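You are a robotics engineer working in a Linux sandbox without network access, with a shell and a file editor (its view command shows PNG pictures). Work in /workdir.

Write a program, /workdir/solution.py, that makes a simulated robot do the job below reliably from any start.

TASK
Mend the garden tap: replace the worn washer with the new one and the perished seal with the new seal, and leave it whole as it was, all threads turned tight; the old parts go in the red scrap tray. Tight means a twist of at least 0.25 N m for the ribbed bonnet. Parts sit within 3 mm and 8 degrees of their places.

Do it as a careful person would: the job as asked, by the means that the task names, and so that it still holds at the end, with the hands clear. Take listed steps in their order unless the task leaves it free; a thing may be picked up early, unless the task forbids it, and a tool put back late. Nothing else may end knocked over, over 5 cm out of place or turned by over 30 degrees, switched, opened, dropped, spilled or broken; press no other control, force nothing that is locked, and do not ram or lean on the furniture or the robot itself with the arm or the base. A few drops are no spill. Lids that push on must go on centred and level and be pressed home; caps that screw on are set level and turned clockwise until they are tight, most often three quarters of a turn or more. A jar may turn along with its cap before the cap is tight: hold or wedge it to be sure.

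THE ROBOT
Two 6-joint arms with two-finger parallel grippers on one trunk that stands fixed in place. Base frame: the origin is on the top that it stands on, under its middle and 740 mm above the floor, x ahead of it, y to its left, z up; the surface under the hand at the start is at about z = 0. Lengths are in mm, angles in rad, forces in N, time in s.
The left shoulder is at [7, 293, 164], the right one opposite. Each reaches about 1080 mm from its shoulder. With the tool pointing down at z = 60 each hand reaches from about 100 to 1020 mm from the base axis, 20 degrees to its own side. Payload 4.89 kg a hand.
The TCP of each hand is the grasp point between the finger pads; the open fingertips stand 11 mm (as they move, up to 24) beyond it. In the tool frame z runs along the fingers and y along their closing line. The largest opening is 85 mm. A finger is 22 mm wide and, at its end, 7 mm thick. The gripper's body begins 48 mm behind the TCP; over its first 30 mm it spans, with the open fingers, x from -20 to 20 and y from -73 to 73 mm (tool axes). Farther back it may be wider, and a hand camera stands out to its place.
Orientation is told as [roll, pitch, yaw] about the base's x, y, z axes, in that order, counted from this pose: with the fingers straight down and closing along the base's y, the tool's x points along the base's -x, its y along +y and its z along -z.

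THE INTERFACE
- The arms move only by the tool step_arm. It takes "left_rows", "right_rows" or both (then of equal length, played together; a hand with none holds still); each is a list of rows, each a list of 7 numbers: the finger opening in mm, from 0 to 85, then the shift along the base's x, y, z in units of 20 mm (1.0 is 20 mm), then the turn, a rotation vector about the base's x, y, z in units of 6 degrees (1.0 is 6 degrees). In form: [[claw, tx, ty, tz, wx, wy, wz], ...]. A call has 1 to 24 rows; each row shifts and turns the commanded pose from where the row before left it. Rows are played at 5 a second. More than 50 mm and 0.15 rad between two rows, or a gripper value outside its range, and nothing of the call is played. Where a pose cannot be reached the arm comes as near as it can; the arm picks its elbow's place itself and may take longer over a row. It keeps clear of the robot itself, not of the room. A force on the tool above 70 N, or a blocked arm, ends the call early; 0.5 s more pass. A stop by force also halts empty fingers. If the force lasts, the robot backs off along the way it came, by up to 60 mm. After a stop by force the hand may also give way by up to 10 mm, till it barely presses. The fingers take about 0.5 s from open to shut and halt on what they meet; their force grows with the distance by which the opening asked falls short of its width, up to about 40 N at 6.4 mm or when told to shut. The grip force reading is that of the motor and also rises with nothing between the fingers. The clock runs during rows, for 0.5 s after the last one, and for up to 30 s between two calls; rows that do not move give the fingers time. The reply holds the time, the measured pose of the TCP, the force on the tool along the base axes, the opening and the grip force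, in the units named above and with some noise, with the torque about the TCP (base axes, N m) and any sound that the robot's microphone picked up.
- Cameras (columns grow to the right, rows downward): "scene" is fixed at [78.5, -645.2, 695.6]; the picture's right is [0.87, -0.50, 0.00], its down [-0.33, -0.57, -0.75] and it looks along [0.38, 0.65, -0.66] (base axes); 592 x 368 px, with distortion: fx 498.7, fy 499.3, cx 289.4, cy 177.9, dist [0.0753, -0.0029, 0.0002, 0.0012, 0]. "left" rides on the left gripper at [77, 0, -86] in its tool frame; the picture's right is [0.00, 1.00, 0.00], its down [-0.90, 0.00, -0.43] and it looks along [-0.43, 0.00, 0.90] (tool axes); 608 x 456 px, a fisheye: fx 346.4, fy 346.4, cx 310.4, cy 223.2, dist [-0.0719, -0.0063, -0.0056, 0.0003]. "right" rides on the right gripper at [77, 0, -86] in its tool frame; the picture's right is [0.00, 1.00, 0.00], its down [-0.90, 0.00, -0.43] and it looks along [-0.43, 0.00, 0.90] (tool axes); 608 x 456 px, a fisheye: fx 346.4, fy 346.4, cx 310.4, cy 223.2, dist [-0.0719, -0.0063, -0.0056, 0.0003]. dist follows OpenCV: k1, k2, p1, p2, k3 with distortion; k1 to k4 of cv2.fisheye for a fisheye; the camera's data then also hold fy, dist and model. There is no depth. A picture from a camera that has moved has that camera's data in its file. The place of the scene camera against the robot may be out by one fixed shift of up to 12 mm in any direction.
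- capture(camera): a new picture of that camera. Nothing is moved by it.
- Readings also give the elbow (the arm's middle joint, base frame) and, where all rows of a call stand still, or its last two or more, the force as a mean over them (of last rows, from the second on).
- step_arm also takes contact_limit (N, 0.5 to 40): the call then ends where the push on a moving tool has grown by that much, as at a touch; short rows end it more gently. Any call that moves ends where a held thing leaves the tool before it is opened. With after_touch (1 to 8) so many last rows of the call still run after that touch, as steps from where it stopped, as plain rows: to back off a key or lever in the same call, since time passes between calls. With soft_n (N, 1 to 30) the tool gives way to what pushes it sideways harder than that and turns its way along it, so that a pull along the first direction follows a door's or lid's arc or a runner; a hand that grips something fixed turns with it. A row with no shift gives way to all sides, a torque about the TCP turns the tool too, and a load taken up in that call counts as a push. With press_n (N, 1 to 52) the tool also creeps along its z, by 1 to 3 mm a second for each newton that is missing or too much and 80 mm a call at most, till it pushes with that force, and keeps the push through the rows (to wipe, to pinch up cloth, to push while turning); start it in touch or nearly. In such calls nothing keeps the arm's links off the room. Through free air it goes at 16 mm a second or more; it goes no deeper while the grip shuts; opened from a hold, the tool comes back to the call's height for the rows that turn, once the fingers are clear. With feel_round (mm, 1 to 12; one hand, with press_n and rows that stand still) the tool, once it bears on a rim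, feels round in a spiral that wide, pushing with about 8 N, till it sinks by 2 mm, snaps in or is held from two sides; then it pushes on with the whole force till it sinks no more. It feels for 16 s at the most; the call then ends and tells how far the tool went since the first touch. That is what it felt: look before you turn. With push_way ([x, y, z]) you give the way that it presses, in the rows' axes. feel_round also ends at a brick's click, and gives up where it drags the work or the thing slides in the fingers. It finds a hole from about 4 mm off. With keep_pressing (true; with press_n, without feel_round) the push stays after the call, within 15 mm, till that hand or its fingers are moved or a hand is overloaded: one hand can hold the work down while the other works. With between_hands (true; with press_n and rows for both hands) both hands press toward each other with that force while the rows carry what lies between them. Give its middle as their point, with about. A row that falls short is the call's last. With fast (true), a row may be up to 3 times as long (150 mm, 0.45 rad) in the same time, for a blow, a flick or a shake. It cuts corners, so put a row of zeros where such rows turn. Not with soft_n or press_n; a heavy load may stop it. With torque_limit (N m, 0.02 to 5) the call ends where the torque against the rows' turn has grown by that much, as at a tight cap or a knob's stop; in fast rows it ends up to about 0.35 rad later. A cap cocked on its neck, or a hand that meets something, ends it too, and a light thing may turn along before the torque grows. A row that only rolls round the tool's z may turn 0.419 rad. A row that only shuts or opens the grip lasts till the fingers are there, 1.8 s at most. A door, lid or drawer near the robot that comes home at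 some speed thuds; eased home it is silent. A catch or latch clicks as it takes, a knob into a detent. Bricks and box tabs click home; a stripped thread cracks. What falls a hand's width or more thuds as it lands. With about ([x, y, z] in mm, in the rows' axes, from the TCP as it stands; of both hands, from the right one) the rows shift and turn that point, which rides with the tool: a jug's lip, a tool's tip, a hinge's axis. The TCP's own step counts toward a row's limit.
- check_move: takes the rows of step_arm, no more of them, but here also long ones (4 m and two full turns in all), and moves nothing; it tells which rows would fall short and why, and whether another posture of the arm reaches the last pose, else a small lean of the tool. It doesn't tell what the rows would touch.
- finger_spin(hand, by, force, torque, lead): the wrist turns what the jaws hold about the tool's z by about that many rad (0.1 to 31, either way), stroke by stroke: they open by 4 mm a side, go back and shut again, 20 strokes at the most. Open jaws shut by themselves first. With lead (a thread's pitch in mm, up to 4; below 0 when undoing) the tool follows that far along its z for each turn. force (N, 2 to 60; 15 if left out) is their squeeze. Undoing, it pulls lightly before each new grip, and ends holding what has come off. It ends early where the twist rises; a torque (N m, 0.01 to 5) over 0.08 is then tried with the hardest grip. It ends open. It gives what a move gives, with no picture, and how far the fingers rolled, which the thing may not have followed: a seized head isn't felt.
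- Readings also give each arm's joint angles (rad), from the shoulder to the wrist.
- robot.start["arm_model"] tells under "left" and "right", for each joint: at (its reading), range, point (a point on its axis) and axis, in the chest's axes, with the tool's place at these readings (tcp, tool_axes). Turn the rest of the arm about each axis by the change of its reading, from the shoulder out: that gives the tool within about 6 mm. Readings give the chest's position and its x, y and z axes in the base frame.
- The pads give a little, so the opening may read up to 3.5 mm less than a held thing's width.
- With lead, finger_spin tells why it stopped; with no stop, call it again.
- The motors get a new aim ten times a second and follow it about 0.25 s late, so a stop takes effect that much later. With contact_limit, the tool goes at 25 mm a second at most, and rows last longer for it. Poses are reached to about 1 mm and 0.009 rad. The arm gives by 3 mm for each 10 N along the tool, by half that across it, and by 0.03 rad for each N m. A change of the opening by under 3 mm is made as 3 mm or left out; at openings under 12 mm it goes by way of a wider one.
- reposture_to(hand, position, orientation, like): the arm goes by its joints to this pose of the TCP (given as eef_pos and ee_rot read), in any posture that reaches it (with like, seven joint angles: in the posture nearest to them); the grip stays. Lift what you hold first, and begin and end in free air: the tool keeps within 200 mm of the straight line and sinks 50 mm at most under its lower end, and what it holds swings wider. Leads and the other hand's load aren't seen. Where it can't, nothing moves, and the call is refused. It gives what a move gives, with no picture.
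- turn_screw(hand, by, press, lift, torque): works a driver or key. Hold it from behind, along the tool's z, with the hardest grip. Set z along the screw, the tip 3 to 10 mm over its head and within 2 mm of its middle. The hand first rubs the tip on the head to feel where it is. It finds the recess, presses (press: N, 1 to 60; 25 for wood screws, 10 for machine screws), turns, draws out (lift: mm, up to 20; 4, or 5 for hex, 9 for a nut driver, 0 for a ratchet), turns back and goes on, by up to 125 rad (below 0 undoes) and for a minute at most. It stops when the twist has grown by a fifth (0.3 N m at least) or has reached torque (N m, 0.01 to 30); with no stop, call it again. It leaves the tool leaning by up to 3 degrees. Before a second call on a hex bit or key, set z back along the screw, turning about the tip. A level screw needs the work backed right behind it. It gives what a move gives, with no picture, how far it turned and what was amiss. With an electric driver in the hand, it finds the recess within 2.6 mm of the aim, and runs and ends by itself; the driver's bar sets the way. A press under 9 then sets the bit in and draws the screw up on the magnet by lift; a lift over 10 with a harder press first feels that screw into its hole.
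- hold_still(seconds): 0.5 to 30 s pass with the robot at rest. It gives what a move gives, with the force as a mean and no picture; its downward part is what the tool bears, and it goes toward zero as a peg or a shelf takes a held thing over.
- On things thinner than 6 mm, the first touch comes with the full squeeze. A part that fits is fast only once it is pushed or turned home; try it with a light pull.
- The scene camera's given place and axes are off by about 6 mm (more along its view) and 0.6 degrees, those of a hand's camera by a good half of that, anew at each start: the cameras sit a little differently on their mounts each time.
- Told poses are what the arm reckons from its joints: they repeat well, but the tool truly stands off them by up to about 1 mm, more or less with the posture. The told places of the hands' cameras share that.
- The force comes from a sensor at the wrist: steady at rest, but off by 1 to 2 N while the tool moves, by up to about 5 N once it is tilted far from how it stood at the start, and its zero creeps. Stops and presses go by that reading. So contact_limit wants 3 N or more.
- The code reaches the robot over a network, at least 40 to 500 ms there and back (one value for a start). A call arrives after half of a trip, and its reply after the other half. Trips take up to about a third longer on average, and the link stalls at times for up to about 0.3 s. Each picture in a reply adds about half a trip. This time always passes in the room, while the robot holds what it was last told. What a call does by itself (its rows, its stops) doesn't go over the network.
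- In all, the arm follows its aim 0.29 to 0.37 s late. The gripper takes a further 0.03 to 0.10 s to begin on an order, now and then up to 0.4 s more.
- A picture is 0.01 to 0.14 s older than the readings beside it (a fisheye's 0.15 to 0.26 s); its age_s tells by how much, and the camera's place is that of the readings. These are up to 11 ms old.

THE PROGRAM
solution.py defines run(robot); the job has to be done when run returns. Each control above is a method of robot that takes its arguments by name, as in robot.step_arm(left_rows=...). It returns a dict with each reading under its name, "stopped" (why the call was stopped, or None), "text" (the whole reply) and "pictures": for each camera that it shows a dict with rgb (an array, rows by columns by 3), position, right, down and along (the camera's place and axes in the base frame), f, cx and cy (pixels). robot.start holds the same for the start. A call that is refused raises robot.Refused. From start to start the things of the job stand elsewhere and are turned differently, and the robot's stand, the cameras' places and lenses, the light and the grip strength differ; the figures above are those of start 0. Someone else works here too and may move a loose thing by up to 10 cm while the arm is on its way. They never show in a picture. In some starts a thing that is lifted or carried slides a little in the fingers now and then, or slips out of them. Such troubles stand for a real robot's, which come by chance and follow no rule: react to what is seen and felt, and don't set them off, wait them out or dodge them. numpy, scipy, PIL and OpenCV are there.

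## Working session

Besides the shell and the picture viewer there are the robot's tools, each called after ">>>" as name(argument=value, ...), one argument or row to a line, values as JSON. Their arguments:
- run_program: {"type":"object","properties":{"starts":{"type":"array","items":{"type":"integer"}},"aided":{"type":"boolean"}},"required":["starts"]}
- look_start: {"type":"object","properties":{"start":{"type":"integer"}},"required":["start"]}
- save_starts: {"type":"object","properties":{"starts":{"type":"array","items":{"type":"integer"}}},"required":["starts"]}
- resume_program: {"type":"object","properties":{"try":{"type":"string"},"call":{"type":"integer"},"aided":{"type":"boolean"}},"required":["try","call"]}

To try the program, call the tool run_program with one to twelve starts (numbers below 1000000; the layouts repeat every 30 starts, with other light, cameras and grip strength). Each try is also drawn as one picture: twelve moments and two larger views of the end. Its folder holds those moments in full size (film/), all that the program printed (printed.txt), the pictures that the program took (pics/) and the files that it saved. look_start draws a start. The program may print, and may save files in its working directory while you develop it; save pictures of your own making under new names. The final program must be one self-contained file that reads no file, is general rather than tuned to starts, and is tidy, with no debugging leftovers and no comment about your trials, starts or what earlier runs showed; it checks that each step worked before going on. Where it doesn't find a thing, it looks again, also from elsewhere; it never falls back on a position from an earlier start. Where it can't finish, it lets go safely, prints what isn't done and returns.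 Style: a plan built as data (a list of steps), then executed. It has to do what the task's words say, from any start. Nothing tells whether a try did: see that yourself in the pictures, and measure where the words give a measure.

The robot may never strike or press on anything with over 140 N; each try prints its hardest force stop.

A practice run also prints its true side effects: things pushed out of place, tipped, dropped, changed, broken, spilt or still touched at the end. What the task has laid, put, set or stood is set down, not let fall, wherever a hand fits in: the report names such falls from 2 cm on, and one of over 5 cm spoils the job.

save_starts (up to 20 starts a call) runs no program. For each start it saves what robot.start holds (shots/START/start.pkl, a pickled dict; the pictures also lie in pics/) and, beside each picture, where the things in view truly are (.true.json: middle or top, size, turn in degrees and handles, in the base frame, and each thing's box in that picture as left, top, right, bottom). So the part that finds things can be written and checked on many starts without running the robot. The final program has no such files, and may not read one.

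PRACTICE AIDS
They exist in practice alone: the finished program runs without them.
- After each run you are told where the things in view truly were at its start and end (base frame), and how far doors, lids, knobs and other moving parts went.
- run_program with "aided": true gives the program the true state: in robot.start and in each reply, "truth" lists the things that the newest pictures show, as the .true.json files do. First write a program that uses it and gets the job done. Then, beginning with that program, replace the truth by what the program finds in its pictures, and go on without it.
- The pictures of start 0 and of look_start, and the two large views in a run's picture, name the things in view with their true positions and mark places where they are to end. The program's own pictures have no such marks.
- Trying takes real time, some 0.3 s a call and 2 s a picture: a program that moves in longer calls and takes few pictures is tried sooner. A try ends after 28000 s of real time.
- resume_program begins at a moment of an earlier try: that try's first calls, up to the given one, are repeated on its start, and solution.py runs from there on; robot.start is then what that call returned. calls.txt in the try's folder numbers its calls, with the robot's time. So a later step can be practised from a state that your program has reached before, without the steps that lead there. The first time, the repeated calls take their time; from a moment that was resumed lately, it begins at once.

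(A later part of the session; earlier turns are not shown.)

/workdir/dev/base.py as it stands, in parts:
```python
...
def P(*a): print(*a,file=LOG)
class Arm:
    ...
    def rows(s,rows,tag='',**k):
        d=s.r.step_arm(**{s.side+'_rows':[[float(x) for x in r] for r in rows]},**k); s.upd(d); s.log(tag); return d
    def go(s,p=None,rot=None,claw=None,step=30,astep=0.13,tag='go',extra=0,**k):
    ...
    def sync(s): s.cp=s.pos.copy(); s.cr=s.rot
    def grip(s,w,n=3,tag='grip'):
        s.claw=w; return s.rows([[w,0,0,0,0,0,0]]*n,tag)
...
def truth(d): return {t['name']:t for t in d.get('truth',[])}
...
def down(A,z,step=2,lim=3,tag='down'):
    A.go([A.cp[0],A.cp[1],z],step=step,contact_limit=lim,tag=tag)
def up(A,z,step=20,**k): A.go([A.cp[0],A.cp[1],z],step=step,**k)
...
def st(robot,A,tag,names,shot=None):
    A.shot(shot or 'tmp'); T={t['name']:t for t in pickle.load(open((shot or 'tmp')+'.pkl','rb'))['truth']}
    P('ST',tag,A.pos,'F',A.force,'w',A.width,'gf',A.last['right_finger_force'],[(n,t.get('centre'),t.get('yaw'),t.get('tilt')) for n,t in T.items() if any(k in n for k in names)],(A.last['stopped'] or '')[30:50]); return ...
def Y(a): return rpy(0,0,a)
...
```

```bash
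cd /workdir; for f in 9 10 11 12 13; do echo "== e$f"; sed -n '/^def run/,$p' dev/e$f.py | cut -c1-260; done
```

```text
== e9
def run(robot):
    T=truth(robot.start); c=np.array(T['new seal']['centre']); b=np.array(T['single bobbin block']['centre'])
    k0={431:0,355:1,387:2,305:3,357:4,381:5}[int(c[0])]
    ask=[26,23,20,26,23,20][k0]; stp=[3,3,3,14,14,14][k0]
    A=Arm(robot,'right'); A.claw=48
    A.go([c[0],c[1],330],step=45)
    for k,zg in enumerate([40,38.5,41,39.5,37.5,40]):
        A.go([c[0],c[1],60],claw=48,step=45); A.go([c[0],c[1],zg])
        A.rows([[40,0,0,0,0,0,0]]*2+[[ask,0,0,0,0,0,0]]*2,'grip'); A.claw=ask; w0=A.width; z0=A.pos[2]; stops=[]
        for i in range(4):
            d=A.go([c[0],c[1],zg+14],step=stp)
            if not d['stopped']: break
            stops.append((round(A.pos[2]-z0,1),A.width,d['stopped'][30:50]))
            A.claw=max(0,min(A.claw,A.width-3.5)) if abs(A.claw-A.width)<3.5 else A.claw
        w1=A.width
        A.go([c[0],c[1],80],extra=6); T=tr(robot,['new seal','bobb'],'right'); r=T['new seal']; rel=np.array(r['centre'])-A.pos; w2=A.width; gf=A.last['right_finger_force']
        b=np.array(T['single bobbin block']['centre'])
        held=r['centre'][2]>40
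        if held:
            A.go([b[0]-rel[0],b[1]-rel[1],60]); A.go([b[0]-rel[0],b[1]-rel[1],max(48.5,27-rel[2])])
            A.rows([[w,0,0,0,0,0,0] for w in (30,36,42,42)],'open')
        A.go([A.cp[0],A.cp[1],70],claw=48); T=tr(robot,['new seal','bobb'],'right'); r2=T['new seal']
        P('RES ask',ask,'stp',stp,'z',z0,'w',w0,w1,w2,'gf',gf,'stops',stops,'HELD' if held else 'lost','rel',rel,'tilt',r['tilt'],'-> after',np.array(r2['centre'])-T['single bobbin block']['centre'],r2['tilt'])
        c=np.array(r2['centre'])
        if r2['tilt']>5 or abs(c[2]-21)>1: break
== e10
def run(robot):
    T=truth(robot.start); c=np.array(T['new seal']['centre'])
    k0={431:0,355:1,387:2,305:3,357:4,381:5}[int(c[0])]
    A=Arm(robot,'right'); A.claw=48
    A.go([c[0],c[1],330],step=45)
    A.go([c[0],c[1],60],claw=48,step=45); A.go([c[0],c[1],38.5])
    if k0 in(0,1,4):
        ask={0:29,1:30.5,4:28}[k0]
        A.rows([[40,0,0,0,0,0,0]]*2+[[ask,0,0,0,0,0,0]]*2,'grip'); A.claw=ask; st(robot,A,'g')
        for z in (40,41.5,43,44.5,46):
            A.go([c[0],c[1],z]); st(robot,A,z,f'z{z}')
        A.grip(0); st(robot,A,'shut','shut')
    else:
        A.grip(42,2)
        d=robot.finger_spin(hand='right',by=1.5,force={2:3,3:6,5:2}[k0],lead=-4); A.upd(d); A.sync(); P('ST',[l for l in d['text'].split('\n') if not l.startswith(('left','right','chest'))]); st(robot,A,'spin','spin')
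        p=A.pos+[0,0,12]
        d=robot.reposture_to(hand='right',position=list(p),orientation=list(d['right_ee_rot'])); A.upd(d); A.sync(); st(robot,A,'rep','rep')
        return
    up(A,60); r=st(robot,A,'up')
    if r['centre'][2]<30: return
    A.go([c[0]-10,c[1]-75,60]); A.go([c[0]-10,c[1]-75,32])
    for w in (12,15.5,19,22.5,26,29.5,33,36.5): A.grip(w,2); st(robot,A,f'open{w}')
    A.grip(46); r=st(robot,A,'free'); c=r['centre']
    A.go([c[0],c[1],32]); down(A,20); up(A,A.pos[2]+0.5)
    for w in (40,35,31.5,28): A.grip(w,3); st(robot,A,f'close{w}')
    up(A,40,5); st(robot,A,'lift')
== e11
def run(robot):
    T=truth(robot.start); c=np.array(T['new seal']['centre'])
    k0={431:0,355:1,387:2,305:3,357:4,381:5,284:6,321:7}[int(c[0])]
    A=Arm(robot,'right'); A.claw=48
    A.go([c[0],c[1],330],step=45)
    for k,zg in enumerate([40.5,41.3,39.7,40.5,39]):
        A.go([c[0],c[1],60],claw=48,step=45); A.go([c[0],c[1],zg])
        A.rows([[40,0,0,0,0,0,0]]*2,'pre'); z0=A.pos[2]
        if k0%2: d=A.rows([[0,0,0,0,0,0,0],[0,0,0,2.45,0,0,0],[0,0,0,0,0,0,0]],'pick')
        else: d=A.rows([[0,0,0,0,0,0,0],[0,0,0,5,0,0,0],[0,0,0,0,0,0,0]],'pick',fast=True)
        A.claw=0; A.sync(); w1=A.width; st=(d['stopped'] or '')[30:50]; z1=A.pos[2]
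        A.go([c[0],c[1],80],extra=5); T=tt(robot,A,f'h{k}'); r=T.get('new seal',{'centre':[0,0,0],'tilt':-1}); rel=np.array(r['centre'])-A.pos; w2=A.width; gf=A.last['right_finger_force']
        b=np.array(T['single bobbin block']['centre'])
        held=r['centre'][2]>40; ser=[]
        if held:
            A.go([b[0]-rel[0],b[1]-rel[1],max(50,28-rel[2])])
            w=w2-3
            while w<37:
                A.grip(w,2); ser.append((round(w),A.width,A.last['right_finger_force'])); w+=4
                if A.last['right_finger_force']<0.5 and w>w2+6: break
            A.grip(42)
        A.go([A.cp[0],A.cp[1],70],claw=48); T=tt(robot,A,f'e{k}'); r2=T.get('new seal',{'centre':[0,0,0],'tilt':-1})
        P('RES','row' if k0%2 else 'fast','z',z0,z1,st,'w',w1,w2,'gf',gf,'HELD' if held else 'lost','rel',rel,'tilt',r['tilt'],ser,'-> after',np.array(r2['centre'])-T['single bobbin block']['centre'],r2['tilt'])
        c=np.array(r2['centre'])
        if r2['tilt']>3 or abs(c[2]-21)>1: break
== e12
def run(robot):
    T=truth(robot.start); c=np.array(T['new seal']['centre'])
    k0={431:0,355:1,387:2,305:3,357:4,381:5,284:6,321:7}[int(c[0])]
    A=Arm(robot,'right'); A.claw=48
    A.go([c[0],c[1],330],step=45)
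    for k,zg in enumerate([40.8,41.3,40.3,40.8,40.8,40.8]):
        A.go([c[0],c[1],60],claw=48,step=45); A.go([c[0],c[1],zg])
        A.rows([[40,0,0,0,0,0,0]]*2,'pre'); z0=A.pos[2]
        sg=1 if k%2 else -1
        u=np.array([1,0]) if k0<3 else np.array([0,1]); u=u*sg
        seq={0:[(0,0),(2,0),(2,0),(2,1),(2,1.5),(2,1.5),(2,2),(2,3),(0,10),(0,20)],1:[(0,0),(4,0),(5,3),(5,6),(0,20)],2:[(0,0),(5,0),(12,12),(0,25)]}[k0%3]
        d=A.rows([[0,*(u*a/20),b/20,0,0,0] for a,b in seq],'pick')
        A.claw=0; A.sync(); w1=A.width; st=(d['stopped'] or '')[8:50]; z1=A.pos[2]
        A.go([A.cp[0],A.cp[1],80],extra=5); T=tt(robot,A,f'h{k}'); r=T.get('new seal',{'centre':[0,0,0],'tilt':-1}); rel=np.array(r['centre'])-A.pos; w2=A.width; gf=A.last['right_finger_force']
        b=np.array(T['single bobbin block']['centre'])
        held=r['centre'][2]>40; ser=[]
        if held:
            A.go([b[0]-rel[0],b[1]-rel[1],max(50,28-rel[2])])
            A.grip(42)
        A.go([A.cp[0],A.cp[1],70],claw=48); T=tt(robot,A,f'e{k}'); r2=T.get('new seal',{'centre':[0,0,0],'tilt':-1})
        P('RES',k0,'z',z0,z1,st,'w',w1,w2,'gf',gf,'HELD' if held else 'lost','rel',rel,'tilt',r['tilt'],'blk moved',(b-c)[:2],'-> after',np.array(r2['centre'])-T['single bobbin block']['centre'],r2['tilt'])
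        c=np.array(r2['centre'])
        if r2['tilt']>3 or abs(c[2]-21)>1: break
== e13
def run(robot):
    T=truth(robot.start); c=np.array(T['new seal']['centre'])
    k0={431:0,355:1,387:2,305:3,357:4,381:5}[int(c[0])]
    A=Arm(robot,'right'); A.claw=18
    A.go([c[0],c[1],330],step=45)
    for k in range(2):
        A.go([c[0],c[1]-14,52],claw=17,step=45); down(A,42,1); st(robot,A,'touch',f't{k}')
        A.grip([6,0,4][k0%3],3); st(robot,A,'grip',f'g{k}')
        up(A,56,3); r=st(robot,A,'lift',f'l{k}'); c=np.array(r['centre'])
        if c[2]>27: break
    else:
        A.go([c[0],c[1],60],claw=48); A.go([c[0],c[1],40.5]); A.grip(40,2)
        A.rows([[0,0,0,0,0,0,0],[0,0,0,5,0,0,0],[0,0,0,0,0,0,0]],'pick',fast=True); A.claw=0; A.sync()
    A.go([c[0]-10,c[1]-85,60]); A.go([c[0]-10,c[1]-85,33]); st(robot,A,'carried','car'); down(A,20,1); st(robot,A,'down')
    A.grip(A.width+4,2); A.grip(A.width+4,2)
    if A.width>22: A.grip(44,2)
    up(A,50); r=st(robot,A,'free','free'); c=r['centre']
    if r['tilt']>3: return
    A.go([c[0],c[1],30],claw=44); down(A,18,1); up(A,A.pos[2]+1.5)
    if k0<3:
        for w in (40,35,31.5,28): A.grip(w,3); st(robot,A,f'close{w}')
        up(A,40,5); st(robot,A,'lift','x')
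    else:
        A.grip(0); st(robot,A,'shut'); up(A,40,5); st(robot,A,'lift','x')
```

```bash
cd /workdir; for r in 014 015 016 017; do for s in 1 4 12; do echo "== $r $s"; grep -h '^ST' runs/${r}_start$s/log.txt runs/${r}_start$s/printed.txt 2>/dev/null | cut -c1-130 | head -9; done; done
```

```text
== 014 1
ST g [ 430.8 -147.3   38.4] F 1.0 w 36.8 gf 30.9 ring [431.0, -147.0, 21.0] 1 [19.0, 23.0] blk [431.0, -147.0, 11.0] 
ST 40 [ 430.8 -147.1   39.4] F -0.4 w 36.0 gf 26.7 ring [431.0, -147.0, 22.0] 1 [20.0, 24.0] blk [431.0, -147.0, 11.0] 
ST 41.5 [ 431.1 -147.    42.7] F 0.0 w 30.1 gf 7.4 ring [430.0, -134.0, 39.0] 88 [13.0, 64.0] blk [432.0, -149.0, 11.0]  the held 
ST 43 [ 431.1 -146.9   42.9] F -0.4 w 30.1 gf 7.2 ring [430.0, -136.0, 38.0] 82 [13.0, 64.0] blk [432.0, -149.0, 11.0] 
ST 44.5 [ 430.8 -146.9   44.6] F 0.1 w 30.1 gf 6.5 ring [430.0, -141.0, 38.0] 65 [14.0, 62.0] blk [431.0, -149.0, 12.0] 
ST 46 [ 430.7 -146.7   46. ] F -0.1 w 30.1 gf 5.2 ring [430.0, -143.0, 38.0] 56 [15.0, 60.0] blk [431.0, -149.0, 13.0] 
ST shut [ 430.5 -146.8   46.2] F 0.3 w 3.5 gf 35.3 ring [432.0, -147.0, 37.0] 90 [12.0, 62.0] blk [430.0, -165.0, 11.0]  the held 
ST up [ 430.4 -146.8   60.3] F -1.4 w 3.5 gf 34.8 ring [432.0, -147.0, 52.0] 90 [27.0, 77.0] blk [430.0, -165.0, 11.0] 
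ST open12 [ 420.6 -221.6   32.3] F 0.3 w 12.0 gf 0.0 ring [410.0, -222.0, 19.0] 90 [-6.0, 44.0] blk [430.0, -165.0, 11.0] 
== 014 4
ST g [ 354.6 -219.8   38.8] F 0.1 w 37.6 gf 38.1 ring [355.0, -219.0, 21.0] 0 [19.0, 23.0] blk [355.0, -220.0, 11.0] 
ST 40 [ 355.6 -220.    41.9] F -0.6 w 36.8 gf 29.0 ring [356.0, -219.0, 22.0] 6 [19.0, 26.0] blk [356.0, -222.0, 11.0]  the held t
ST 41.5 [ 354.7 -219.7   41.6] F -0.4 w 37.2 gf 38.8 ring [355.0, -219.0, 22.0] 6 [18.0, 26.0] blk [356.0, -222.0, 11.0] 
ST 43 [ 355.4 -219.2   44.3] F 1.4 w 31.2 gf 1.2 ring [358.0, -218.0, 31.0] 34 [15.0, 47.0] blk [357.0, -222.0, 11.0]  the held th
ST 44.5 [ 355.  -220.1   44.5] F -0.2 w 31.2 gf 0.3 ring [357.0, -220.0, 31.0] 34 [15.0, 47.0] blk [357.0, -222.0, 11.0] 
ST 46 [ 354.8 -220.2   45.4] F -0.8 w 31.2 gf 0.3 ring [357.0, -220.0, 32.0] 33 [16.0, 47.0] blk [357.0, -222.0, 11.0] 
ST shut [ 354.5 -220.4   45.6] F 0.8 w 22.8 gf 0.1 ring [356.0, -208.0, 19.0] 28 [5.0, 32.0] blk [357.0, -221.0, 11.0]  the force 
ST up [ 354.4 -220.4   59.8] F -0.9 w 8.4 gf 38.5 ring [355.0, -207.0, 31.0] 31 [16.0, 46.0] blk [357.0, -221.0, 11.0] 
ST open12 [ 345.9 -296.8   45.8] F -0.3 w 12.0 gf 0.0 ring [347.0, -281.0, 22.0] 7 [17.0, 27.0] blk [348.0, -278.0, 11.0] 
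== 014 12
ST ['time: 14.1', 'fingers rolled: 1.501', 'strokes: 2']
ST spin [ 386.7 -166.9   46.8] F 0.0 w 55.3 gf 0.1 ring [388.0, -167.0, 21.0] 0 [19.0, 23.0] blk [388.0, -166.0, 11.0] 
ST rep [ 386.5 -166.7   58.6] F -0.1 w 55.3 gf 0.1 ring [388.0, -167.0, 21.0] 0 [19.0, 23.0] blk [388.0, -166.0, 11.0] 
== 015 1
== 015 4
== 015 12
== 016 1
== 016 4
== 016 12
== 017 1
ST touch [ 430.8 -161.3   46. ] F 0.2 w 17.9 gf 0.0 ring [431.0, -147.0, 21.0] 0 blk [431.0, -147.0, 11.0]  the force on the to
ST grip [ 430.8 -161.2   46.4] F 1.2 w 6.1 gf 0.1 ring [430.0, -146.0, 21.0] 0 blk [431.0, -147.0, 11.0] 
ST lift [ 430.7 -161.2   55.8] F -0.9 w 6.1 gf 0.0 ring [430.0, -146.0, 21.0] 0 blk [431.0, -147.0, 11.0] 
ST touch [ 430.4 -159.1   46.4] F 0.4 w 16.8 gf 0.0 ring [430.0, -146.0, 21.0] 0 blk [431.0, -147.0, 11.0]  the force on the to
ST grip [ 430.3 -159.4   46.7] F 1.7 w 6.1 gf 0.0 ring [430.0, -145.0, 21.0] 0 blk [431.0, -146.0, 11.0] 
ST lift [ 430.4 -159.4   55.1] F -0.5 w 6.1 gf 0.1 ring [430.0, -145.0, 21.0] 0 blk [431.0, -146.0, 11.0] 
ST carried [ 419.9 -230.6   32.5] F 0.1 w 17.3 gf 38.5 ring [424.0, -231.0, 18.0] 5 blk [431.0, -147.0, 11.0] 
ST down [ 420.  -230.6   24.6] F 0.4 w 17.3 gf 38.7 ring [424.0, -231.0, 10.0] 5 blk [431.0, -147.0, 11.0] : the force on the t
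ST free [ 419.9 -230.5   49.9] F -0.8 w 44.5 gf 0.0 ring [425.0, -231.0, 2.0] 0 blk [431.0, -147.0, 11.0] 
== 017 4
ST touch [ 355.3 -233.9   45.7] F 0.2 w 18.0 gf 0.2 ring [355.0, -220.0, 21.0] 0 blk [355.0, -220.0, 11.0] : the force on the t
ST grip [ 355.1 -233.8   46.4] F 1.4 w 0.0 gf 29.1 ring [355.0, -219.0, 21.0] 0 blk [356.0, -219.0, 11.0] 
ST lift [ 354.5 -234.1   56.6] F -1.2 w 0.0 gf 31.6 ring [355.0, -219.0, 21.0] 0 blk [356.0, -219.0, 11.0] 
ST touch [ 355.2 -233.3   45.8] F 0.7 w 16.8 gf 0.3 ring [355.0, -219.0, 21.0] 0 blk [356.0, -219.0, 11.0]  the force on the to
ST grip [ 355.  -233.4   46.3] F 1.4 w 0.0 gf 29.0 ring [355.0, -218.0, 21.0] 0 blk [356.0, -219.0, 11.0] 
ST lift [ 354.5 -233.4   51.4] F -1.2 w 0.0 gf 31.0 ring [355.0, -218.0, 21.0] 0 blk [356.0, -219.0, 11.0]  the held thing left
ST carried [ 345.  -303.8   33.6] F -0.3 w 17.2 gf 39.0 ring [346.0, -303.0, 12.0] 3 blk [357.0, -218.0, 11.0] 
ST down [ 345.7 -304.1   24.5] F 0.5 w 17.2 gf 39.1 ring [347.0, -303.0, 3.0] 2 blk [357.0, -218.0, 11.0] : the force on the t
ST free [ 345.2 -303.9   49.6] F -0.7 w 44.0 gf 0.1 ring [347.0, -303.0, 2.0] 0 blk [357.0, -218.0, 11.0] 
== 017 12
ST touch [ 386.7 -180.6   45.2] F 0.6 w 18.4 gf 0.2 ring [387.0, -167.0, 21.0] 0 blk [387.0, -167.0, 11.0]  the force on the to
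ST grip [ 386.7 -180.6   46.3] F 5.2 w 2.7 gf 0.1 ring [388.0, -165.0, 21.0] 0 blk [388.0, -166.0, 11.0] 
ST lift [ 386.5 -180.6   56.2] F -0.3 w 3.2 gf 0.0 ring [388.0, -165.0, 21.0] 0 blk [388.0, -166.0, 11.0] 
ST touch [ 388.5 -179.5   45.4] F 0.5 w 16.8 gf 0.1 ring [388.0, -165.0, 21.0] 0 blk [388.0, -166.0, 11.0] : the force on the t
ST grip [ 388.3 -179.5   46. ] F 2.2 w 4.1 gf 0.1 ring [389.0, -164.0, 21.0] 0 blk [388.0, -165.0, 11.0] 
ST lift [ 388.  -179.4   56.2] F -0.6 w 4.1 gf 0.0 ring [389.0, -164.0, 21.0] 0 blk [388.0, -165.0, 11.0] 
ST carried [ 379.3 -248.9   32.9] F 0.2 w 0.0 gf 24.0 ring [389.0, -166.0, 21.0] 0 blk [388.0, -165.0, 11.0] 
ST down [ 379.4 -248.9   23.4] F 0.3 w 0.0 gf 23.8 ring [389.0, -166.0, 21.0] 0 blk [388.0, -165.0, 11.0] : the force on the t
ST free [ 379.  -248.9   49.9] F -0.1 w 8.0 gf 0.0 ring [389.0, -166.0, 21.0] 0 blk [388.0, -165.0, 11.0] 
```

```bash
cd /workdir; for r in 012 013 015 016; do for s in 1 4 12 14 18 22; do echo "== $r $s"; grep -h '^RES' runs/${r}_start$s/log.txt runs/${r}_start$s/printed.txt 2>/dev/null | cut -c1-210 | head -6; done; done; for s in 1 4 12 14 18 22; do echo "== 017 $s"; grep -h '^ST' runs/017_start$s/log.txt | tail -6 | cut -c1-120; done
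```

```text
== 012 1
== 012 4
== 012 12
== 012 14
== 012 18
== 012 22
== 013 1
RES ask 26 stp 3 z 39.7 w 37.1 23.7 23.7 gf 0.1 stops [(np.float64(6.7), 26.9, ' the held thing left')] lost rel [  0.2  -0.1 -59.4] tilt 0 -> after [ 0.  0. 10.] 0
RES ask 26 stp 3 z 38.4 w 36.5 20.8 20.8 gf 0.0 stops [(np.float64(13.9), 23.7, ' the held thing left')] lost rel [  0.6  -0.1 -58.8] tilt 0 -> after [ 0.  0. 10.] 0
RES ask 26 stp 3 z 41.0 w 36.8 22.7 22.7 gf 0.0 stops [(np.float64(7.9), 25.9, ' the held thing left')] lost rel [  0.2  -0.3 -59.2] tilt 0 -> after [ 0.  0. 10.] 0
RES ask 26 stp 3 z 39.5 w 36.8 18.9 18.9 gf 0.1 stops [(np.float64(5.6), 26.4, ' the force on the to'), (np.float64(9.2), 22.1, ' the held thing left')] lost rel [ -0.3   8.4 -57.6] tilt 9 -> after [ 4.  2. 11.
== 013 4
RES ask 23 stp 3 z 40.2 w 37.6 19.2 19.2 gf 0.0 stops [(np.float64(7.2), 23.2, ' the held thing left')] lost rel [  8.9   4.  -39.9] tilt 100 -> after [-2. 28.  2.] 141
== 013 12
RES ask 20 stp 3 z 40.3 w 37.2 26.0 26.0 gf 18.0 stops [] HELD rel [  1.6  -0.1 -20.1] tilt 0 -> after [ 1.  1. 10.] 0
RES ask 20 stp 3 z 38.6 w 36.7 26.4 26.4 gf 18.7 stops [] lost rel [ 45.1  23.  -78. ] tilt 180 -> after [46. 22. -9.] 180
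== 013 14
RES ask 26 stp 14 z 40.5 w 36.9 23.2 23.2 gf 0.0 stops [(np.float64(13.3), 26.4, ' the held thing left')] lost rel [  0.2  -9.5 -61. ] tilt 30 -> after [  0. -11.   8.] 30
== 013 18
RES ask 23 stp 14 z 40.4 w 38.0 19.2 19.2 gf 0.0 stops [(np.float64(13.4), 23.2, ' the held thing left')] lost rel [  0.2  -2.9 -59.1] tilt 0 -> after [-1. -1. 10.] 0
== 013 22
RES ask 20 stp 14 z 40.4 w 38.0 15.6 15.6 gf 0.1 stops [(np.float64(5.0), 20.4, ' the force on the to')] lost rel [-84.2 -24.3 -75.8] tilt 0 -> after [-85. -23.  -9.] 0
== 015 1
RES fast z 39.9 140.6  w 16.8 16.8 gf 39.0 HELD rel [ -0.2  -0.4 -20.7] tilt 10 [(14, 17.3, 14.8), (18, 17.6, 0.2), (22, 21.6, 0.1)] -> after [ 0.  0. 10.] 0
RES fast z 41.1 141.8  w 16.8 16.8 gf 38.7 HELD rel [  0.4   0.  -22. ] tilt 8 [(14, 17.3, 14.1), (18, 17.6, 0.0), (22, 21.6, 0.0)] -> after [ 0.  1. 10.] 0
RES fast z 38.4 139.2  w 16.8 16.8 gf 38.9 HELD rel [  0.1  -0.4 -21.6] tilt 2 [(14, 17.3, 14.6), (18, 17.6, 0.0), (22, 22.1, 0.0)] -> after [ 0.  0. 10.] 0
RES fast z 40.0 140.1  w 17.3 17.3 gf 38.6 HELD rel [  7.2  -0.3 -14.5] tilt 41 [(14, 17.6, 11.9), (18, 18.9, 0.1), (22, 22.7, 0.0)] -> after [-16.   0.   7.] 28
== 015 4
RES row z 40.7 89.8  w 4.0 3.6 gf 34.2 HELD rel [  0.2   0.1 -10. ] tilt 90 [(1, 3.6, 34.7), (5, 3.6, 4.1), (9, 8.0, 0.2)] -> after [ 2.  1. 30.] 90
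== 015 12
RES fast z 40.6 140.5  w 17.2 17.2 gf 31.1 HELD rel [  1.2   0.  -21.5] tilt 6 [(14, 17.7, 9.7), (18, 18.4, 0.1), (22, 22.4, 0.0)] -> after [ 1.  0. 10.] 0
RES fast z 41.3 141.7  w 16.8 16.8 gf 31.0 HELD rel [ -0.2   0.8 -23.7] tilt 1 [(14, 17.2, 9.4), (18, 17.7, 0.0), (22, 21.6, 0.0)] -> after [ 0. -1. 10.] 0
RES fast z 39.5 139.1  w 17.2 17.2 gf 31.2 HELD rel [ -0.6   0.7 -22.4] tilt 5 [(14, 17.7, 9.8), (18, 18.0, 0.1), (22, 21.9, 0.1)] -> after [ 0.  0. 10.] 0
RES fast z 40.8 141.0  w 16.8 16.8 gf 31.3 HELD rel [  0.2  -0.3 -19.8] tilt 2 [(14, 17.2, 11.8), (18, 18.0, 0.0), (22, 21.9, 0.0)] -> after [ 0.  1. 10.] 0
RES fast z 39.0 139.2  w 16.8 16.8 gf 30.7 HELD rel [ -1.    0.  -19.3] tilt 10 [(14, 17.7, 9.9), (18, 17.2, 0.1), (22, 21.9, 0.0)] -> after [ 1.  1. 10.] 0
== 015 14
RES row z 41.3 89.9  w 16.7 16.7 gf 41.4 HELD rel [  0.2  -0.4 -13.4] tilt 2 [(14, 17.3, 15.6), (18, 17.7, 0.1), (22, 21.7, 0.0)] -> after [ 0.  0. 10.] 0
RES row z 40.9 45.6  the force on the to w 16.7 16.7 gf 41.5 HELD rel [  0.   -0.2 -13.7] tilt 5 [(14, 17.3, 15.2), (18, 17.7, 0.4), (22, 21.7, 0.1)] -> after [ 0.  4. 11.] 9
== 015 18
RES fast z 40.5 139.8  the held thing left w 0.0 0.0 gf 22.4 lost rel [ -9.2 -26.7 -67.4] tilt 37 [] -> after [ -9. -27.   2.] 37
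== 015 22
RES row z 40.4 89.7  w 17.2 17.2 gf 40.2 HELD rel [  1.9  -0.5 -20.5] tilt 5 [(14, 17.6, 11.6), (18, 18.0, 0.1), (22, 22.0, 0.0)] -> after [ 1.  0. 10.] 0
RES row z 41.3 90.2  w 3.6 3.6 gf 36.7 HELD rel [ 2.7  0.2 -7.1] tilt 90 [(1, 3.6, 36.8), (5, 3.6, 4.9), (9, 8.0, 0.0)] -> after [ 1. -1. 30.] 90
== 016 1
RES 0 z 40.4 79.5  w 16.8 16.8 gf 39.3 HELD rel [  2.4  -0.2 -21.8] tilt 4 blk moved [-5.  0.] -> after [ 0.  0. 10.] 0
RES 0 z 41.5 80.4  w 16.8 16.8 gf 38.7 HELD rel [ -1.8   0.2 -23.3] tilt 4 blk moved [ 9. -1.] -> after [ 0.  0. 10.] 0
RES 0 z 39.9 79.1  w 17.3 17.3 gf 38.5 HELD rel [  3.6  -0.3 -19.1] tilt 4 blk moved [-7.  0.] -> after [-1. -8. 10.] 18
== 016 4
RES 1 z 40.7 70.1  w 16.8 16.8 gf 38.3 HELD rel [  4.4   0.1 -21.5] tilt 3 blk moved [-3.  0.] -> after [ 1.  0. 10.] 0
RES 1 z 40.9 69.3 in row 5 (right hand): the held thing left w 0.0 0.0 gf 31.1 lost rel [-3367.1 -2939.6  -800.4] tilt 91 blk moved [22. -3.] -> after [-3459. -3164.  -749.] 180
== 016 12
RES 2 z 40.8 45.9 in row 4 (right hand): the force on the to w 17.2 17.2 gf 31.1 HELD rel [  2.4   0.7 -22.8] tilt 1 blk moved [-2.  0.] -> after [ 0. -1. 10.] 0
RES 2 z 40.1 76.7  w 16.8 16.8 gf 31.1 HELD rel [ -0.9  -0.1 -21.4] tilt 0 blk moved [10. 24.] -> after [ 0.  0. 10.] 0
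RES 2 z 40.2 76.8  w 16.8 16.8 gf 31.3 HELD rel [  0.6   0.3 -16.6] tilt 1 blk moved [-17.   2.] -> after [ 0.  0. 10.] 0
RES 2 z 41.4 45.1 in row 4 (right hand): the force on the to w 3.2 3.2 gf 25.7 HELD rel [-4.3 -0.5 23. ] tilt 91 blk moved [ 5. -1.] -> after [ 0.  1. 30.] 90
== 016 14
RES 3 z 41.4 79.8  w 17.3 17.3 gf 42.0 HELD rel [  0.    0.  -23.7] tilt 3 blk moved [  1. -10.] -> after [ 0.  0. 10.] 0
RES 3 z 41.7 80.8 in row 10 (right hand): the held thing lef w 0.0 0.0 gf 28.3 lost rel [ -0.2 -17.  -62.6] tilt 32 blk moved [ 1. 17.] -> after [ -1. -20.   6.] 32
== 016 18
RES 4 z 40.7 69.9  w 17.6 17.6 gf 30.2 HELD rel [  0.   -0.1 -23.2] tilt 1 blk moved [ 0. -9.] -> after [ 0.  0. 10.] 0
RES 4 z 40.9 70.0  w 17.6 17.6 gf 30.0 HELD rel [  2.1   0.4 -21.9] tilt 2 blk moved [1. 8.] -> after [ 0.  0. 10.] 0
RES 4 z 40.2 69.3  w 17.2 17.2 gf 29.9 HELD rel [ -2.9   0.2 -17.8] tilt 14 blk moved [ 1. -7.] -> after [-1. -2. 10.] 0
RES 4 z 40.9 69.7  w 16.8 16.8 gf 29.9 HELD rel [  0.9   0.3 -21.7] tilt 2 blk moved [1. 7.] -> after [ 0.  0. 10.] 0
RES 4 z 41.1 70.0  w 16.8 16.8 gf 29.6 HELD rel [  0.7  -0.2 -23.3] tilt 1 blk moved [ 1. -8.] -> after [ 0.  0. 10.] 0
RES 4 z 40.9 69.5  w 16.8 16.8 gf 30.0 HELD rel [ -0.2  -0.3 -20.9] tilt 6 blk moved [ 0. 10.] -> after [ 0. -6. 10.] 14
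== 016 22
RES 5 z 41.0 45.8 in row 4 (right hand): the force on the to w 17.2 17.2 gf 40.4 HELD rel [  1.7   0.1 -19.3] tilt 11 blk moved [ 1. -8.] -> after [ 0.  1. 10.] 0
RES 5 z 40.7 46.0 in row 4 (right hand): the force on the to w 3.2 3.2 gf 36.2 HELD rel [13.  -0.2  1.8] tilt 89 blk moved [1. 6.] -> after [ 70. -29.   3.] 44
== 017 1
ST free [ 419.9 -230.5   49.9] F -0.8 w 44.5 gf 0.0 ring [425.0, -231.0, 2.0] 0 blk [431.0, -147.0, 11.0] 
ST close40 [ 424.8 -230.8   23.2] F 0.6 w 40.3 gf 0.1 ring [425.0, -231.0, 2.0] 0 blk [431.0, -147.0, 11.0] 
ST close35 [ 424.7 -230.8   23.7] F 0.7 w 36.0 gf 1.6 ring [425.0, -231.0, 2.0] 0 blk [431.0, -147.0, 11.0] 
ST close31.5 [ 424.8 -230.8   23.8] F 0.6 w 31.2 gf 1.1 ring [425.0, -231.0, 2.0] 0 blk [431.0, -147.0, 11.0] 
ST close28 [ 424.8 -230.8   24. ] F 1.6 w 28.8 gf 2.2 ring [425.0, -231.0, 2.0] 0 blk [431.0, -147.0, 11.0] 
ST lift [ 424.8 -231.    39.7] F -0.2 w 27.5 gf 0.0 ring [425.0, -231.0, 2.0] 0 blk [431.0, -147.0, 11.0] 
== 017 4
ST free [ 345.2 -303.9   49.6] F -0.7 w 44.0 gf 0.1 ring [347.0, -303.0, 2.0] 0 blk [357.0, -218.0, 11.0] 
ST close40 [ 346.6 -302.7   23.7] F -0.5 w 40.0 gf 0.0 ring [347.0, -303.0, 2.0] 0 blk [357.0, -218.0, 11.0] 
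ST close35 [ 346.6 -302.7   23.7] F -0.8 w 36.0 gf 1.0 ring [347.0, -302.0, 2.0] 0 blk [357.0, -218.0, 11.0] 
ST close31.5 [ 346.6 -302.7   23.7] F -0.5 w 30.0 gf 1.8 ring [347.0, -302.0, 2.0] 0 blk [357.0, -218.0, 11.0] 
ST close28 [ 346.6 -302.7   23.9] F 0.4 w 27.6 gf 1.5 ring [347.0, -302.0, 2.0] 0 blk [357.0, -218.0, 11.0] 
ST lift [ 346.7 -302.8   39.9] F -1.1 w 27.2 gf 0.1 ring [346.0, -303.0, 2.0] 0 blk [357.0, -218.0, 11.0] 
== 017 12
ST free [ 379.  -248.9   49.9] F -0.1 w 8.0 gf 0.0 ring [389.0, -166.0, 21.0] 0 blk [388.0, -165.0, 11.0] 
ST close40 [ 389.1 -165.7   34.5] F 5.9 w 43.2 gf 1.2 ring [393.0, -133.0, 21.0] 0 blk [393.0, -135.0, 11.0] 
ST close35 [ 389.3 -165.3   34.6] F 6.4 w 38.1 gf 1.2 ring [393.0, -136.0, 21.0] 0 blk [393.0, -137.0, 11.0] 
ST close31.5 [ 389.2 -165.5   34.5] F 5.9 w 34.9 gf 1.4 ring [394.0, -138.0, 21.0] 0 blk [393.0, -139.0, 11.0] 
ST close28 [ 389.2 -165.1   35.4] F 7.3 w 31.3 gf 1.8 ring [394.0, -139.0, 21.0] 0 blk [393.0, -139.0, 11.0] 
ST lift [ 389.  -165.9   39.7] F -0.1 w 28.1 gf 0.0 ring [393.0, -121.0, 21.0] 0 blk [393.0, -122.0, 11.0] 
== 017 14
ST lift [ 305.7 -151.3   56.4] F -0.4 w 5.1 gf 0.0 ring [305.0, -136.0, 21.0] 0 blk [305.0, -137.0, 11.0] 
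ST carried [ 294.9 -221.2   32.8] F 0.3 w 17.3 gf 41.8 ring [295.0, -221.0, 11.0] 1 blk [305.0, -137.0, 11.0] 
ST down [ 295.5 -220.9   24.2] F 0.7 w 17.3 gf 41.9 ring [295.0, -221.0, 2.0] 1 blk [305.0, -137.0, 11.0] : the force on
ST free [ 294.8 -221.1   50.3] F -0.3 w 44.1 gf 0.1 ring [295.0, -221.0, 2.0] 0 blk [305.0, -137.0, 11.0] 
ST shut [ 294.8 -220.8   24.7] F 4.1 w 16.7 gf 41.8 ring [295.0, -221.0, 2.0] 0 blk [305.0, -137.0, 11.0] 
ST lift [ 295.3 -220.9   40.4] F 0.3 w 16.7 gf 42.0 ring [295.0, -221.0, 17.0] 0 blk [305.0, -137.0, 11.0] 
== 017 18
ST lift [ 356.8 -201.7   51.5] F -1.1 w 0.0 gf 24.0 ring [357.0, -185.0, 21.0] 0 blk [357.0, -186.0, 11.0]  the held thi
ST carried [ 347.2 -269.6   33.1] F 0.4 w 17.6 gf 30.0 ring [348.0, -270.0, 12.0] 0 blk [358.0, -185.0, 11.0] 
ST down [ 347.1 -269.6   24.2] F 0.8 w 17.6 gf 29.6 ring [348.0, -270.0, 3.0] 0 blk [358.0, -185.0, 11.0] : the force on
ST free [ 347.1 -269.6   49.8] F -0.1 w 44.4 gf 0.1 ring [348.0, -270.0, 2.0] 0 blk [358.0, -185.0, 11.0] 
ST shut [ 348.1 -270.6   23.9] F 3.2 w 17.6 gf 29.6 ring [348.0, -270.0, 2.0] 0 blk [358.0, -185.0, 11.0] 
ST lift [ 347.9 -270.7   39.9] F -0.1 w 17.6 gf 30.0 ring [348.0, -270.0, 18.0] 0 blk [358.0, -185.0, 11.0] 
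== 017 22
ST touch [ 381.1 -234.9   45.9] F 0.0 w 16.8 gf 0.0 ring [381.0, -221.0, 21.0] 0 blk [381.0, -221.0, 11.0]  the force on
ST grip [ 381.2 -235.    46.8] F 2.7 w 2.8 gf 0.1 ring [381.0, -221.0, 21.0] 0 blk [382.0, -221.0, 11.0] 
ST lift [ 380.9 -234.9   55.6] F -0.7 w 3.2 gf 0.0 ring [382.0, -221.0, 21.0] 0 blk [382.0, -221.0, 11.0] 
ST carried [ 370.7 -306.3   29.3] F 0.2 w 3.6 gf 37.1 ring [367.0, -307.0, 19.0] 90 blk [379.0, -247.0, 11.0] 
ST down [ 370.9 -306.3   28.9] F -0.1 w 3.6 gf 36.5 ring [367.0, -307.0, 19.0] 90 blk [379.0, -247.0, 11.0]  the force o
ST free [ 370.6 -306.4   50.1] F -0.7 w 12.0 gf 0.1 ring [367.0, -307.0, 19.0] 90 blk [379.0, -247.0, 11.0] 
```

```bash
cd /workdir; cat > dev/lay.py <<'EOF'
import json,glob
L={}
for s in range(30):
    T={}
    for f in sorted(glob.glob(f'/workdir/shots/{s}/pics/*.true.json')):
        for t in json.load(open(f))['things']: T[t['name']]=t
    L[s]=T
if __name__=='__main__':
    for s,T in L.items():
        g=lambda n:(tuple(int(v) for v in T[n]['centre'][:2]),int(T[n]['yaw'])) if n in T else None
        print(s,'tap',g('blue handwheel'),'wa',g('new washer'),'blk',g('single bobbin block'),'tray',g('red scrap tray'),'leaf',g('garden tap leaflet'))
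EOF
python dev/lay.py; for s in 1 4 12 22; do grep -h '^ST' runs/018_start$s/log.txt | cut -c1-110; done
```

```text
0 tap ((268, -50), -90) wa ((427, -39), 81) blk ((307, -209), -127) tray ((288, 200), -90) leaf ((560, -97), -92)
1 tap ((268, -100), -90) wa ((309, -267), 117) blk ((431, -147), -117) tray None leaf ((636, -38), -95)
2 tap ((268, -50), -90) wa ((378, -118), -77) blk None tray ((288, 200), -90) leaf ((527, -91), -96)
3 tap ((218, -100), -90) wa ((141, -212), 104) blk None tray None leaf ((513, -85), -94)
4 tap ((268, -50), -90) wa ((242, -179), -129) blk ((355, -220), -68) tray None leaf ((596, 81), -82)
5 tap ((268, -100), -90) wa ((347, -120), 162) blk None tray None leaf ((566, -129), -107)
6 tap ((218, 0), -90) wa ((254, -135), -52) blk None tray ((238, 250), -90) leaf ((427, 108), -93)
7 tap ((218, -50), -90) wa ((237, -224), 35) blk ((349, -84), -97) tray ((238, 200), -90) leaf ((534, 54), -95)
8 tap ((268, 0), -90) wa ((48, -92), -116) blk None tray ((288, 250), -90) leaf ((534, -80), -103)
9 tap ((168, -50), -90) wa ((235, -278), -43) blk None tray None leaf ((386, -188), -93)
10 tap ((268, -50), -90) wa ((179, -56), 91) blk ((282, -223), -98) tray ((288, 200), -90) leaf ((524, -55), -86)
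11 tap ((218, -50), -90) wa ((53, -80), -63) blk ((382, -150), -93) tray None leaf ((579, -71), -96)
12 tap ((268, 0), -90) wa ((359, -17), -109) blk ((387, -167), -63) tray None leaf ((598, 31), -94)
13 tap ((268, -50), -90) wa ((353, -29), 37) blk None tray ((288, 200), -90) leaf ((504, -183), -93)
14 tap ((268, 0), -90) wa ((472, -76), 128) blk ((305, -138), -90) tray None leaf ((611, -72), -87)
15 tap ((268, -150), -90) wa ((186, -113), 81) blk ((338, -335), -106) tray ((288, 100), -90) leaf ((578, -227), -77)
16 tap ((168, -50), -90) wa ((284, -44), 87) blk None tray None leaf ((503, -80), -83)
17 tap ((218, -50), -90) wa ((94, -210), -29) blk None tray None leaf ((502, -177), -96)
18 tap ((268, 0), -90) wa ((108, -96), -71) blk ((357, -189), -102) tray None leaf ((544, 98), -88)
19 tap ((268, -150), -90) wa ((369, -114), -168) blk None tray None leaf ((556, -256), -99)
20 tap ((268, -50), -90) wa ((369, -137), 108) blk None tray None leaf ((615, -89), -84)
21 tap ((218, 50), -90) wa ((247, -236), -34) blk ((262, -102), -108) tray None leaf ((487, 31), -97)
22 tap ((268, -150), -90) wa ((170, -126), -101) blk ((381, -221), -103) tray ((288, 100), -90) leaf ((552, -155), -90)
23 tap ((268, 50), -90) wa ((136, -169), 34) blk ((307, -70), -68) tray None leaf ((552, 52), -108)
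24 tap ((218, -100), -90) wa ((216, -247), -41) blk None tray None leaf ((493, 18), -98)
25 tap ((268, -50), -90) wa ((178, -83), 116) blk ((222, -191), -123) tray None leaf ((608, -48), -102)
26 tap ((218, -100), -90) wa ((318, 2), -125) blk None tray None leaf ((548, -19), -97)
27 tap ((268, -50), -90) wa ((356, -76), -112) blk ((309, -214), -123) tray None leaf ((574, 0), -85)
28 tap ((268, -50), -90) wa ((184, -303), -76) blk ((442, -105), -52) tray ((288, 200), -90) leaf ((619, -91), -91)
29 tap ((218, -150), -90) wa ((397, -203), 33) blk ((238, -329), -128) tray ((311, -141), 85) leaf ((578, -84), -82)
ST grip 40.5 F 0.0 w 36.8 gf 39.1 ring [431.0, -148.0, 21.0] 0 blk [431.0, -147.0, 11.0] wa [431.0, -147.0, 38
ST 3 43.1 F 0.6 w 36.8 gf 38.6 ring [431.0, -148.0, 24.0] 0 blk [431.0, -147.0, 11.0] wa [431.0, -147.0, 38.0]
ST 6 46.1 F -1.2 w 36.8 gf 38.9 ring [431.0, -148.0, 27.0] 0 blk [431.0, -147.0, 11.0] wa [431.0, -147.0, 38.0
ST 12 52.1 F -1.1 w 36.8 gf 38.1 ring [431.0, -148.0, 33.0] 0 blk [431.0, -147.0, 11.0] wa [431.0, -147.0, 38.
ST 22 61.5 F -0.1 w 36.8 gf 38.5 ring [431.0, -147.0, 42.0] 0 blk [431.0, -147.0, 11.0] wa [431.0, -147.0, 38.
ST 30 70.1 F -0.9 w 36.8 gf 39.1 ring [431.0, -147.0, 51.0] 0 blk [431.0, -147.0, 11.0] wa [431.0, -147.0, 38.
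ST 38 78.3 F -0.2 w 0.0 gf 26.7 ring [432.0, -149.0, 22.0] 5 blk [431.0, -147.0, 11.0] wa [431.0, -147.0, 38.0
ST 48 88.0 F -0.2 w 0.0 gf 27.1 ring [432.0, -149.0, 22.0] 4 blk [431.0, -147.0, 11.0] wa [431.0, -147.0, 38.0
ST grip 37.1 F 0.0 w 37.6 gf 38.7 ring [355.0, -219.0, 21.0] 0 blk [356.0, -219.0, 11.0] wa [355.0, -219.0, 38
ST 3 40.2 F -0.9 w 37.6 gf 38.5 ring [355.0, -219.0, 24.0] 0 blk [356.0, -219.0, 11.0] wa [355.0, -219.0, 38.0
ST 6 43.1 F -0.7 w 37.6 gf 38.5 ring [355.0, -219.0, 27.0] 0 blk [356.0, -219.0, 11.0] wa [355.0, -219.0, 38.0
ST 12 49.0 F -0.9 w 37.6 gf 38.4 ring [355.0, -219.0, 33.0] 0 blk [356.0, -219.0, 11.0] wa [355.0, -219.0, 38.
ST 22 58.7 F -0.8 w 37.6 gf 39.3 ring [356.0, -219.0, 42.0] 0 blk [356.0, -219.0, 11.0] wa [355.0, -219.0, 38.
ST 30 66.9 F -1.1 w 37.6 gf 38.6 ring [356.0, -219.0, 51.0] 0 blk [356.0, -219.0, 11.0] wa [355.0, -219.0, 38.
ST 38 75.0 F -0.9 w 17.2 gf 39.2 ring [356.0, -219.0, 55.0] 0 blk [356.0, -219.0, 11.0] wa [355.0, -219.0, 38.
ST 48 85.2 F -0.7 w 17.6 gf 38.3 ring [356.0, -219.0, 66.0] 0 blk [356.0, -219.0, 11.0] wa [355.0, -219.0, 38.
ST 30 67.2 F 0.4 w 35.6 gf 38.9 ring [356.0, -219.0, 50.0] 0 blk [356.0, -219.0, 11.0] wa [355.0, -219.0, 38.0
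ST 16 53.2 F 0.0 w 37.2 gf 38.9 ring [356.0, -219.0, 36.0] 0 blk [356.0, -219.0, 11.0] wa [355.0, -219.0, 38.0
ST open 53.1 F 0.3 w 37.2 gf 13.6 ring [356.0, -219.0, 36.0] 0 blk [356.0, -219.0, 11.0] wa [355.0, -219.0, 38
ST grip 40.7 F 0.4 w 37.2 gf 9.2 ring [387.0, -167.0, 21.0] 0 blk [387.0, -167.0, 11.0] wa [359.0, -17.0, 16.0
ST 3 44.8 F 4.0 w 34.0 gf 1.2 ring [388.0, -168.0, 23.0] 9 blk [388.0, -168.0, 11.0] wa [359.0, -17.0, 16.0] 
ST 6 45.8 F -0.3 w 33.7 gf 0.1 ring [388.0, -168.0, 21.0] 0 blk [387.0, -168.0, 11.0] wa [359.0, -17.0, 16.0] 
ST 12 51.5 F 0.0 w 33.7 gf 0.0 ring [388.0, -168.0, 21.0] 0 blk [387.0, -168.0, 11.0] wa [359.0, -17.0, 16.0] 
ST 22 61.6 F 0.0 w 33.7 gf 0.1 ring [388.0, -168.0, 21.0] 0 blk [387.0, -168.0, 11.0] wa [359.0, -17.0, 16.0] 
ST 30 70.2 F 0.1 w 33.7 gf 0.1 ring [388.0, -168.0, 21.0] 0 blk [387.0, -168.0, 11.0] wa [359.0, -17.0, 16.0] 
ST 38 77.9 F -0.5 w 33.7 gf 0.0 ring [388.0, -168.0, 21.0] 0 blk [387.0, -168.0, 11.0] wa [359.0, -17.0, 16.0]
ST 48 88.3 F -0.4 w 33.7 gf 0.1 ring [388.0, -168.0, 21.0] 0 blk [387.0, -168.0, 11.0] wa [359.0, -17.0, 16.0]
ST grip 37.1 F 0.5 w 38.0 gf 14.1 ring [382.0, -222.0, 21.0] 0 blk [381.0, -221.0, 11.0] wa [382.0, -222.0, 29
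ST 3 41.3 F 3.9 w 35.2 gf 4.9 ring [382.0, -222.0, 21.0] 3 blk [381.0, -222.0, 11.0] wa [382.0, -222.0, 29.0] 
ST 6 42.9 F -0.8 w 36.9 gf 8.7 ring [382.0, -222.0, 22.0] 4 blk [381.0, -222.0, 11.0] wa [382.0, -221.0, 30.0]
ST 12 48.7 F -0.8 w 33.5 gf 0.0 ring [382.0, -221.0, 21.0] 0 blk [381.0, -222.0, 11.0] wa [381.0, -221.0, 29.0
ST 22 59.5 F -0.6 w 33.5 gf 0.1 ring [382.0, -221.0, 21.0] 0 blk [381.0, -222.0, 11.0] wa [381.0, -221.0, 29.0
ST 30 67.0 F -0.7 w 33.5 gf 0.1 ring [382.0, -221.0, 21.0] 0 blk [381.0, -222.0, 11.0] wa [381.0, -221.0, 29.0
ST 38 74.9 F -1.0 w 33.5 gf 0.1 ring [382.0, -221.0, 21.0] 0 blk [381.0, -222.0, 11.0] wa [381.0, -221.0, 29.0
ST 48 85.4 F -1.0 w 33.5 gf 0.1 ring [382.0, -221.0, 21.0] 0 blk [381.0, -222.0, 11.0] wa [381.0, -221.0, 29.0
```

```bash
cd /workdir; cat >> dev/base.py <<'EOF'
import json,glob
def layout(robot):
    T0=truth(robot.start)
    for s in range(30):
        T={}
        for f in sorted(glob.glob(f'/workdir/shots/{s}/pics/*.true.json')):
            for t in json.load(open(f))['things']: T[t['name']]=t
        if np.allclose(T['garden tap leaflet']['centre'],T0['garden tap leaflet']['centre'],atol=1): return s,T
def pick_yaw(p,tap,cands=(0,-1.57,1.57)):
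    def seg(q):
        y=np.clip(q[1],tap[1]-60,tap[1]+110); return np.hypot(q[0]-tap[0],q[1]-y)
    def sc(a):
        c,s=np.cos(a),np.sin(a); return min(seg(p[:2]+np.array([-c,-s])*85)-25,seg(p[:2]+np.array([-s,c])*55),seg(p[:2]-np.array([-s,c])*55),70-abs(a))
    return max(cands,key=sc)
def setup(robot):
    T=truth(robot.start); A=Arm(robot,'right'); L=Arm(robot,'left'); A.claw=25
    L.go([L.pos[0],L.pos[1],650],step=49)
    A.go([330,-150,330],step=45); T.update(truth(robot.capture(camera='right')))
    return A,T
def washer_to_boss(robot,A,T):
    c=np.array(T['new seal']['centre']); w=np.array(T['new washer']['centre']); tap=np.array(T['blue handwheel']['centre'])
    a=pick_yaw(w,tap); b=pick_yaw(c,tap)
    A.go([w[0],w[1],240],Y(a),step=45); A.go([w[0],w[1],44],step=45); A.grip(0,1); up(A,240,49); A.go([c[0],c[1],240],Y(b),step=45); A.go([c[0],c[1],70],step=45); down(A,60,1); A.grip(20,1)
    return c,b
EOF
cat > dev/m3.py <<'EOF'
def run(robot):
    A,T=setup(robot); c,b=washer_to_boss(robot,A,T)
    k0=int(c[0]+c[1])%3
    A.grip(46,1)
    for k in range(5):
        mode=(k+k0)%3
        A.go([c[0],c[1],32.5]); A.grip(0,2); o0=A.pos[2]-21
        Z=[0,0,0,0,0,0,0]
        if mode==0: d=A.rows([[0,0,0,2.45,0,0,0]]*2+[Z])
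        else: d=A.rows([[0,0,0,[5,7.4][mode-1],0,0,0],Z],fast=True)
        A.sync(); s0=(d['stopped'] or '')[30:50]
        T=st(robot,A,'clear',['new seal']); r=T.get('new seal',{'centre':[0,0,0],'tilt':-1}); off=A.pos[2]-r['centre'][2]
        P('RES mode',mode,'off',round(o0,1),round(off,1),'w',A.width,'tilt',r['tilt'],(r['centre']-A.pos)[:2],s0)
        if r['centre'][2]<60:
            if r['tilt']>2 or abs(r['centre'][2]-21)>1: return
            A.grip(46,1); continue
        if r['tilt']>20: return
        e=(np.array(r['centre'])-A.pos)[:2]
        A.go([c[0]-e[0],c[1]-e[1],60+off],step=40); up(A,45+off,2); T=st(robot,A,'stem',['new seal']); r=T.get('new seal'); off2=A.pos[2]-r['centre'][2]
        P('RES      back',round(off2,1),'w',A.width,'tilt',r['tilt'],r['centre'][:2]-c[:2])
        if off2>26:
            if r['tilt']>2 or abs(r['centre'][2]-21)>1: return
            A.grip(46,1); continue
        e=(np.array(r['centre'])-A.pos)[:2]
        A.go([c[0]-e[0],c[1]-e[1],22+off2],step=8); A.grip(46,1)
EOF
cat dev/base.py dev/m3.py > solution.py
```

```text
(no output)
```

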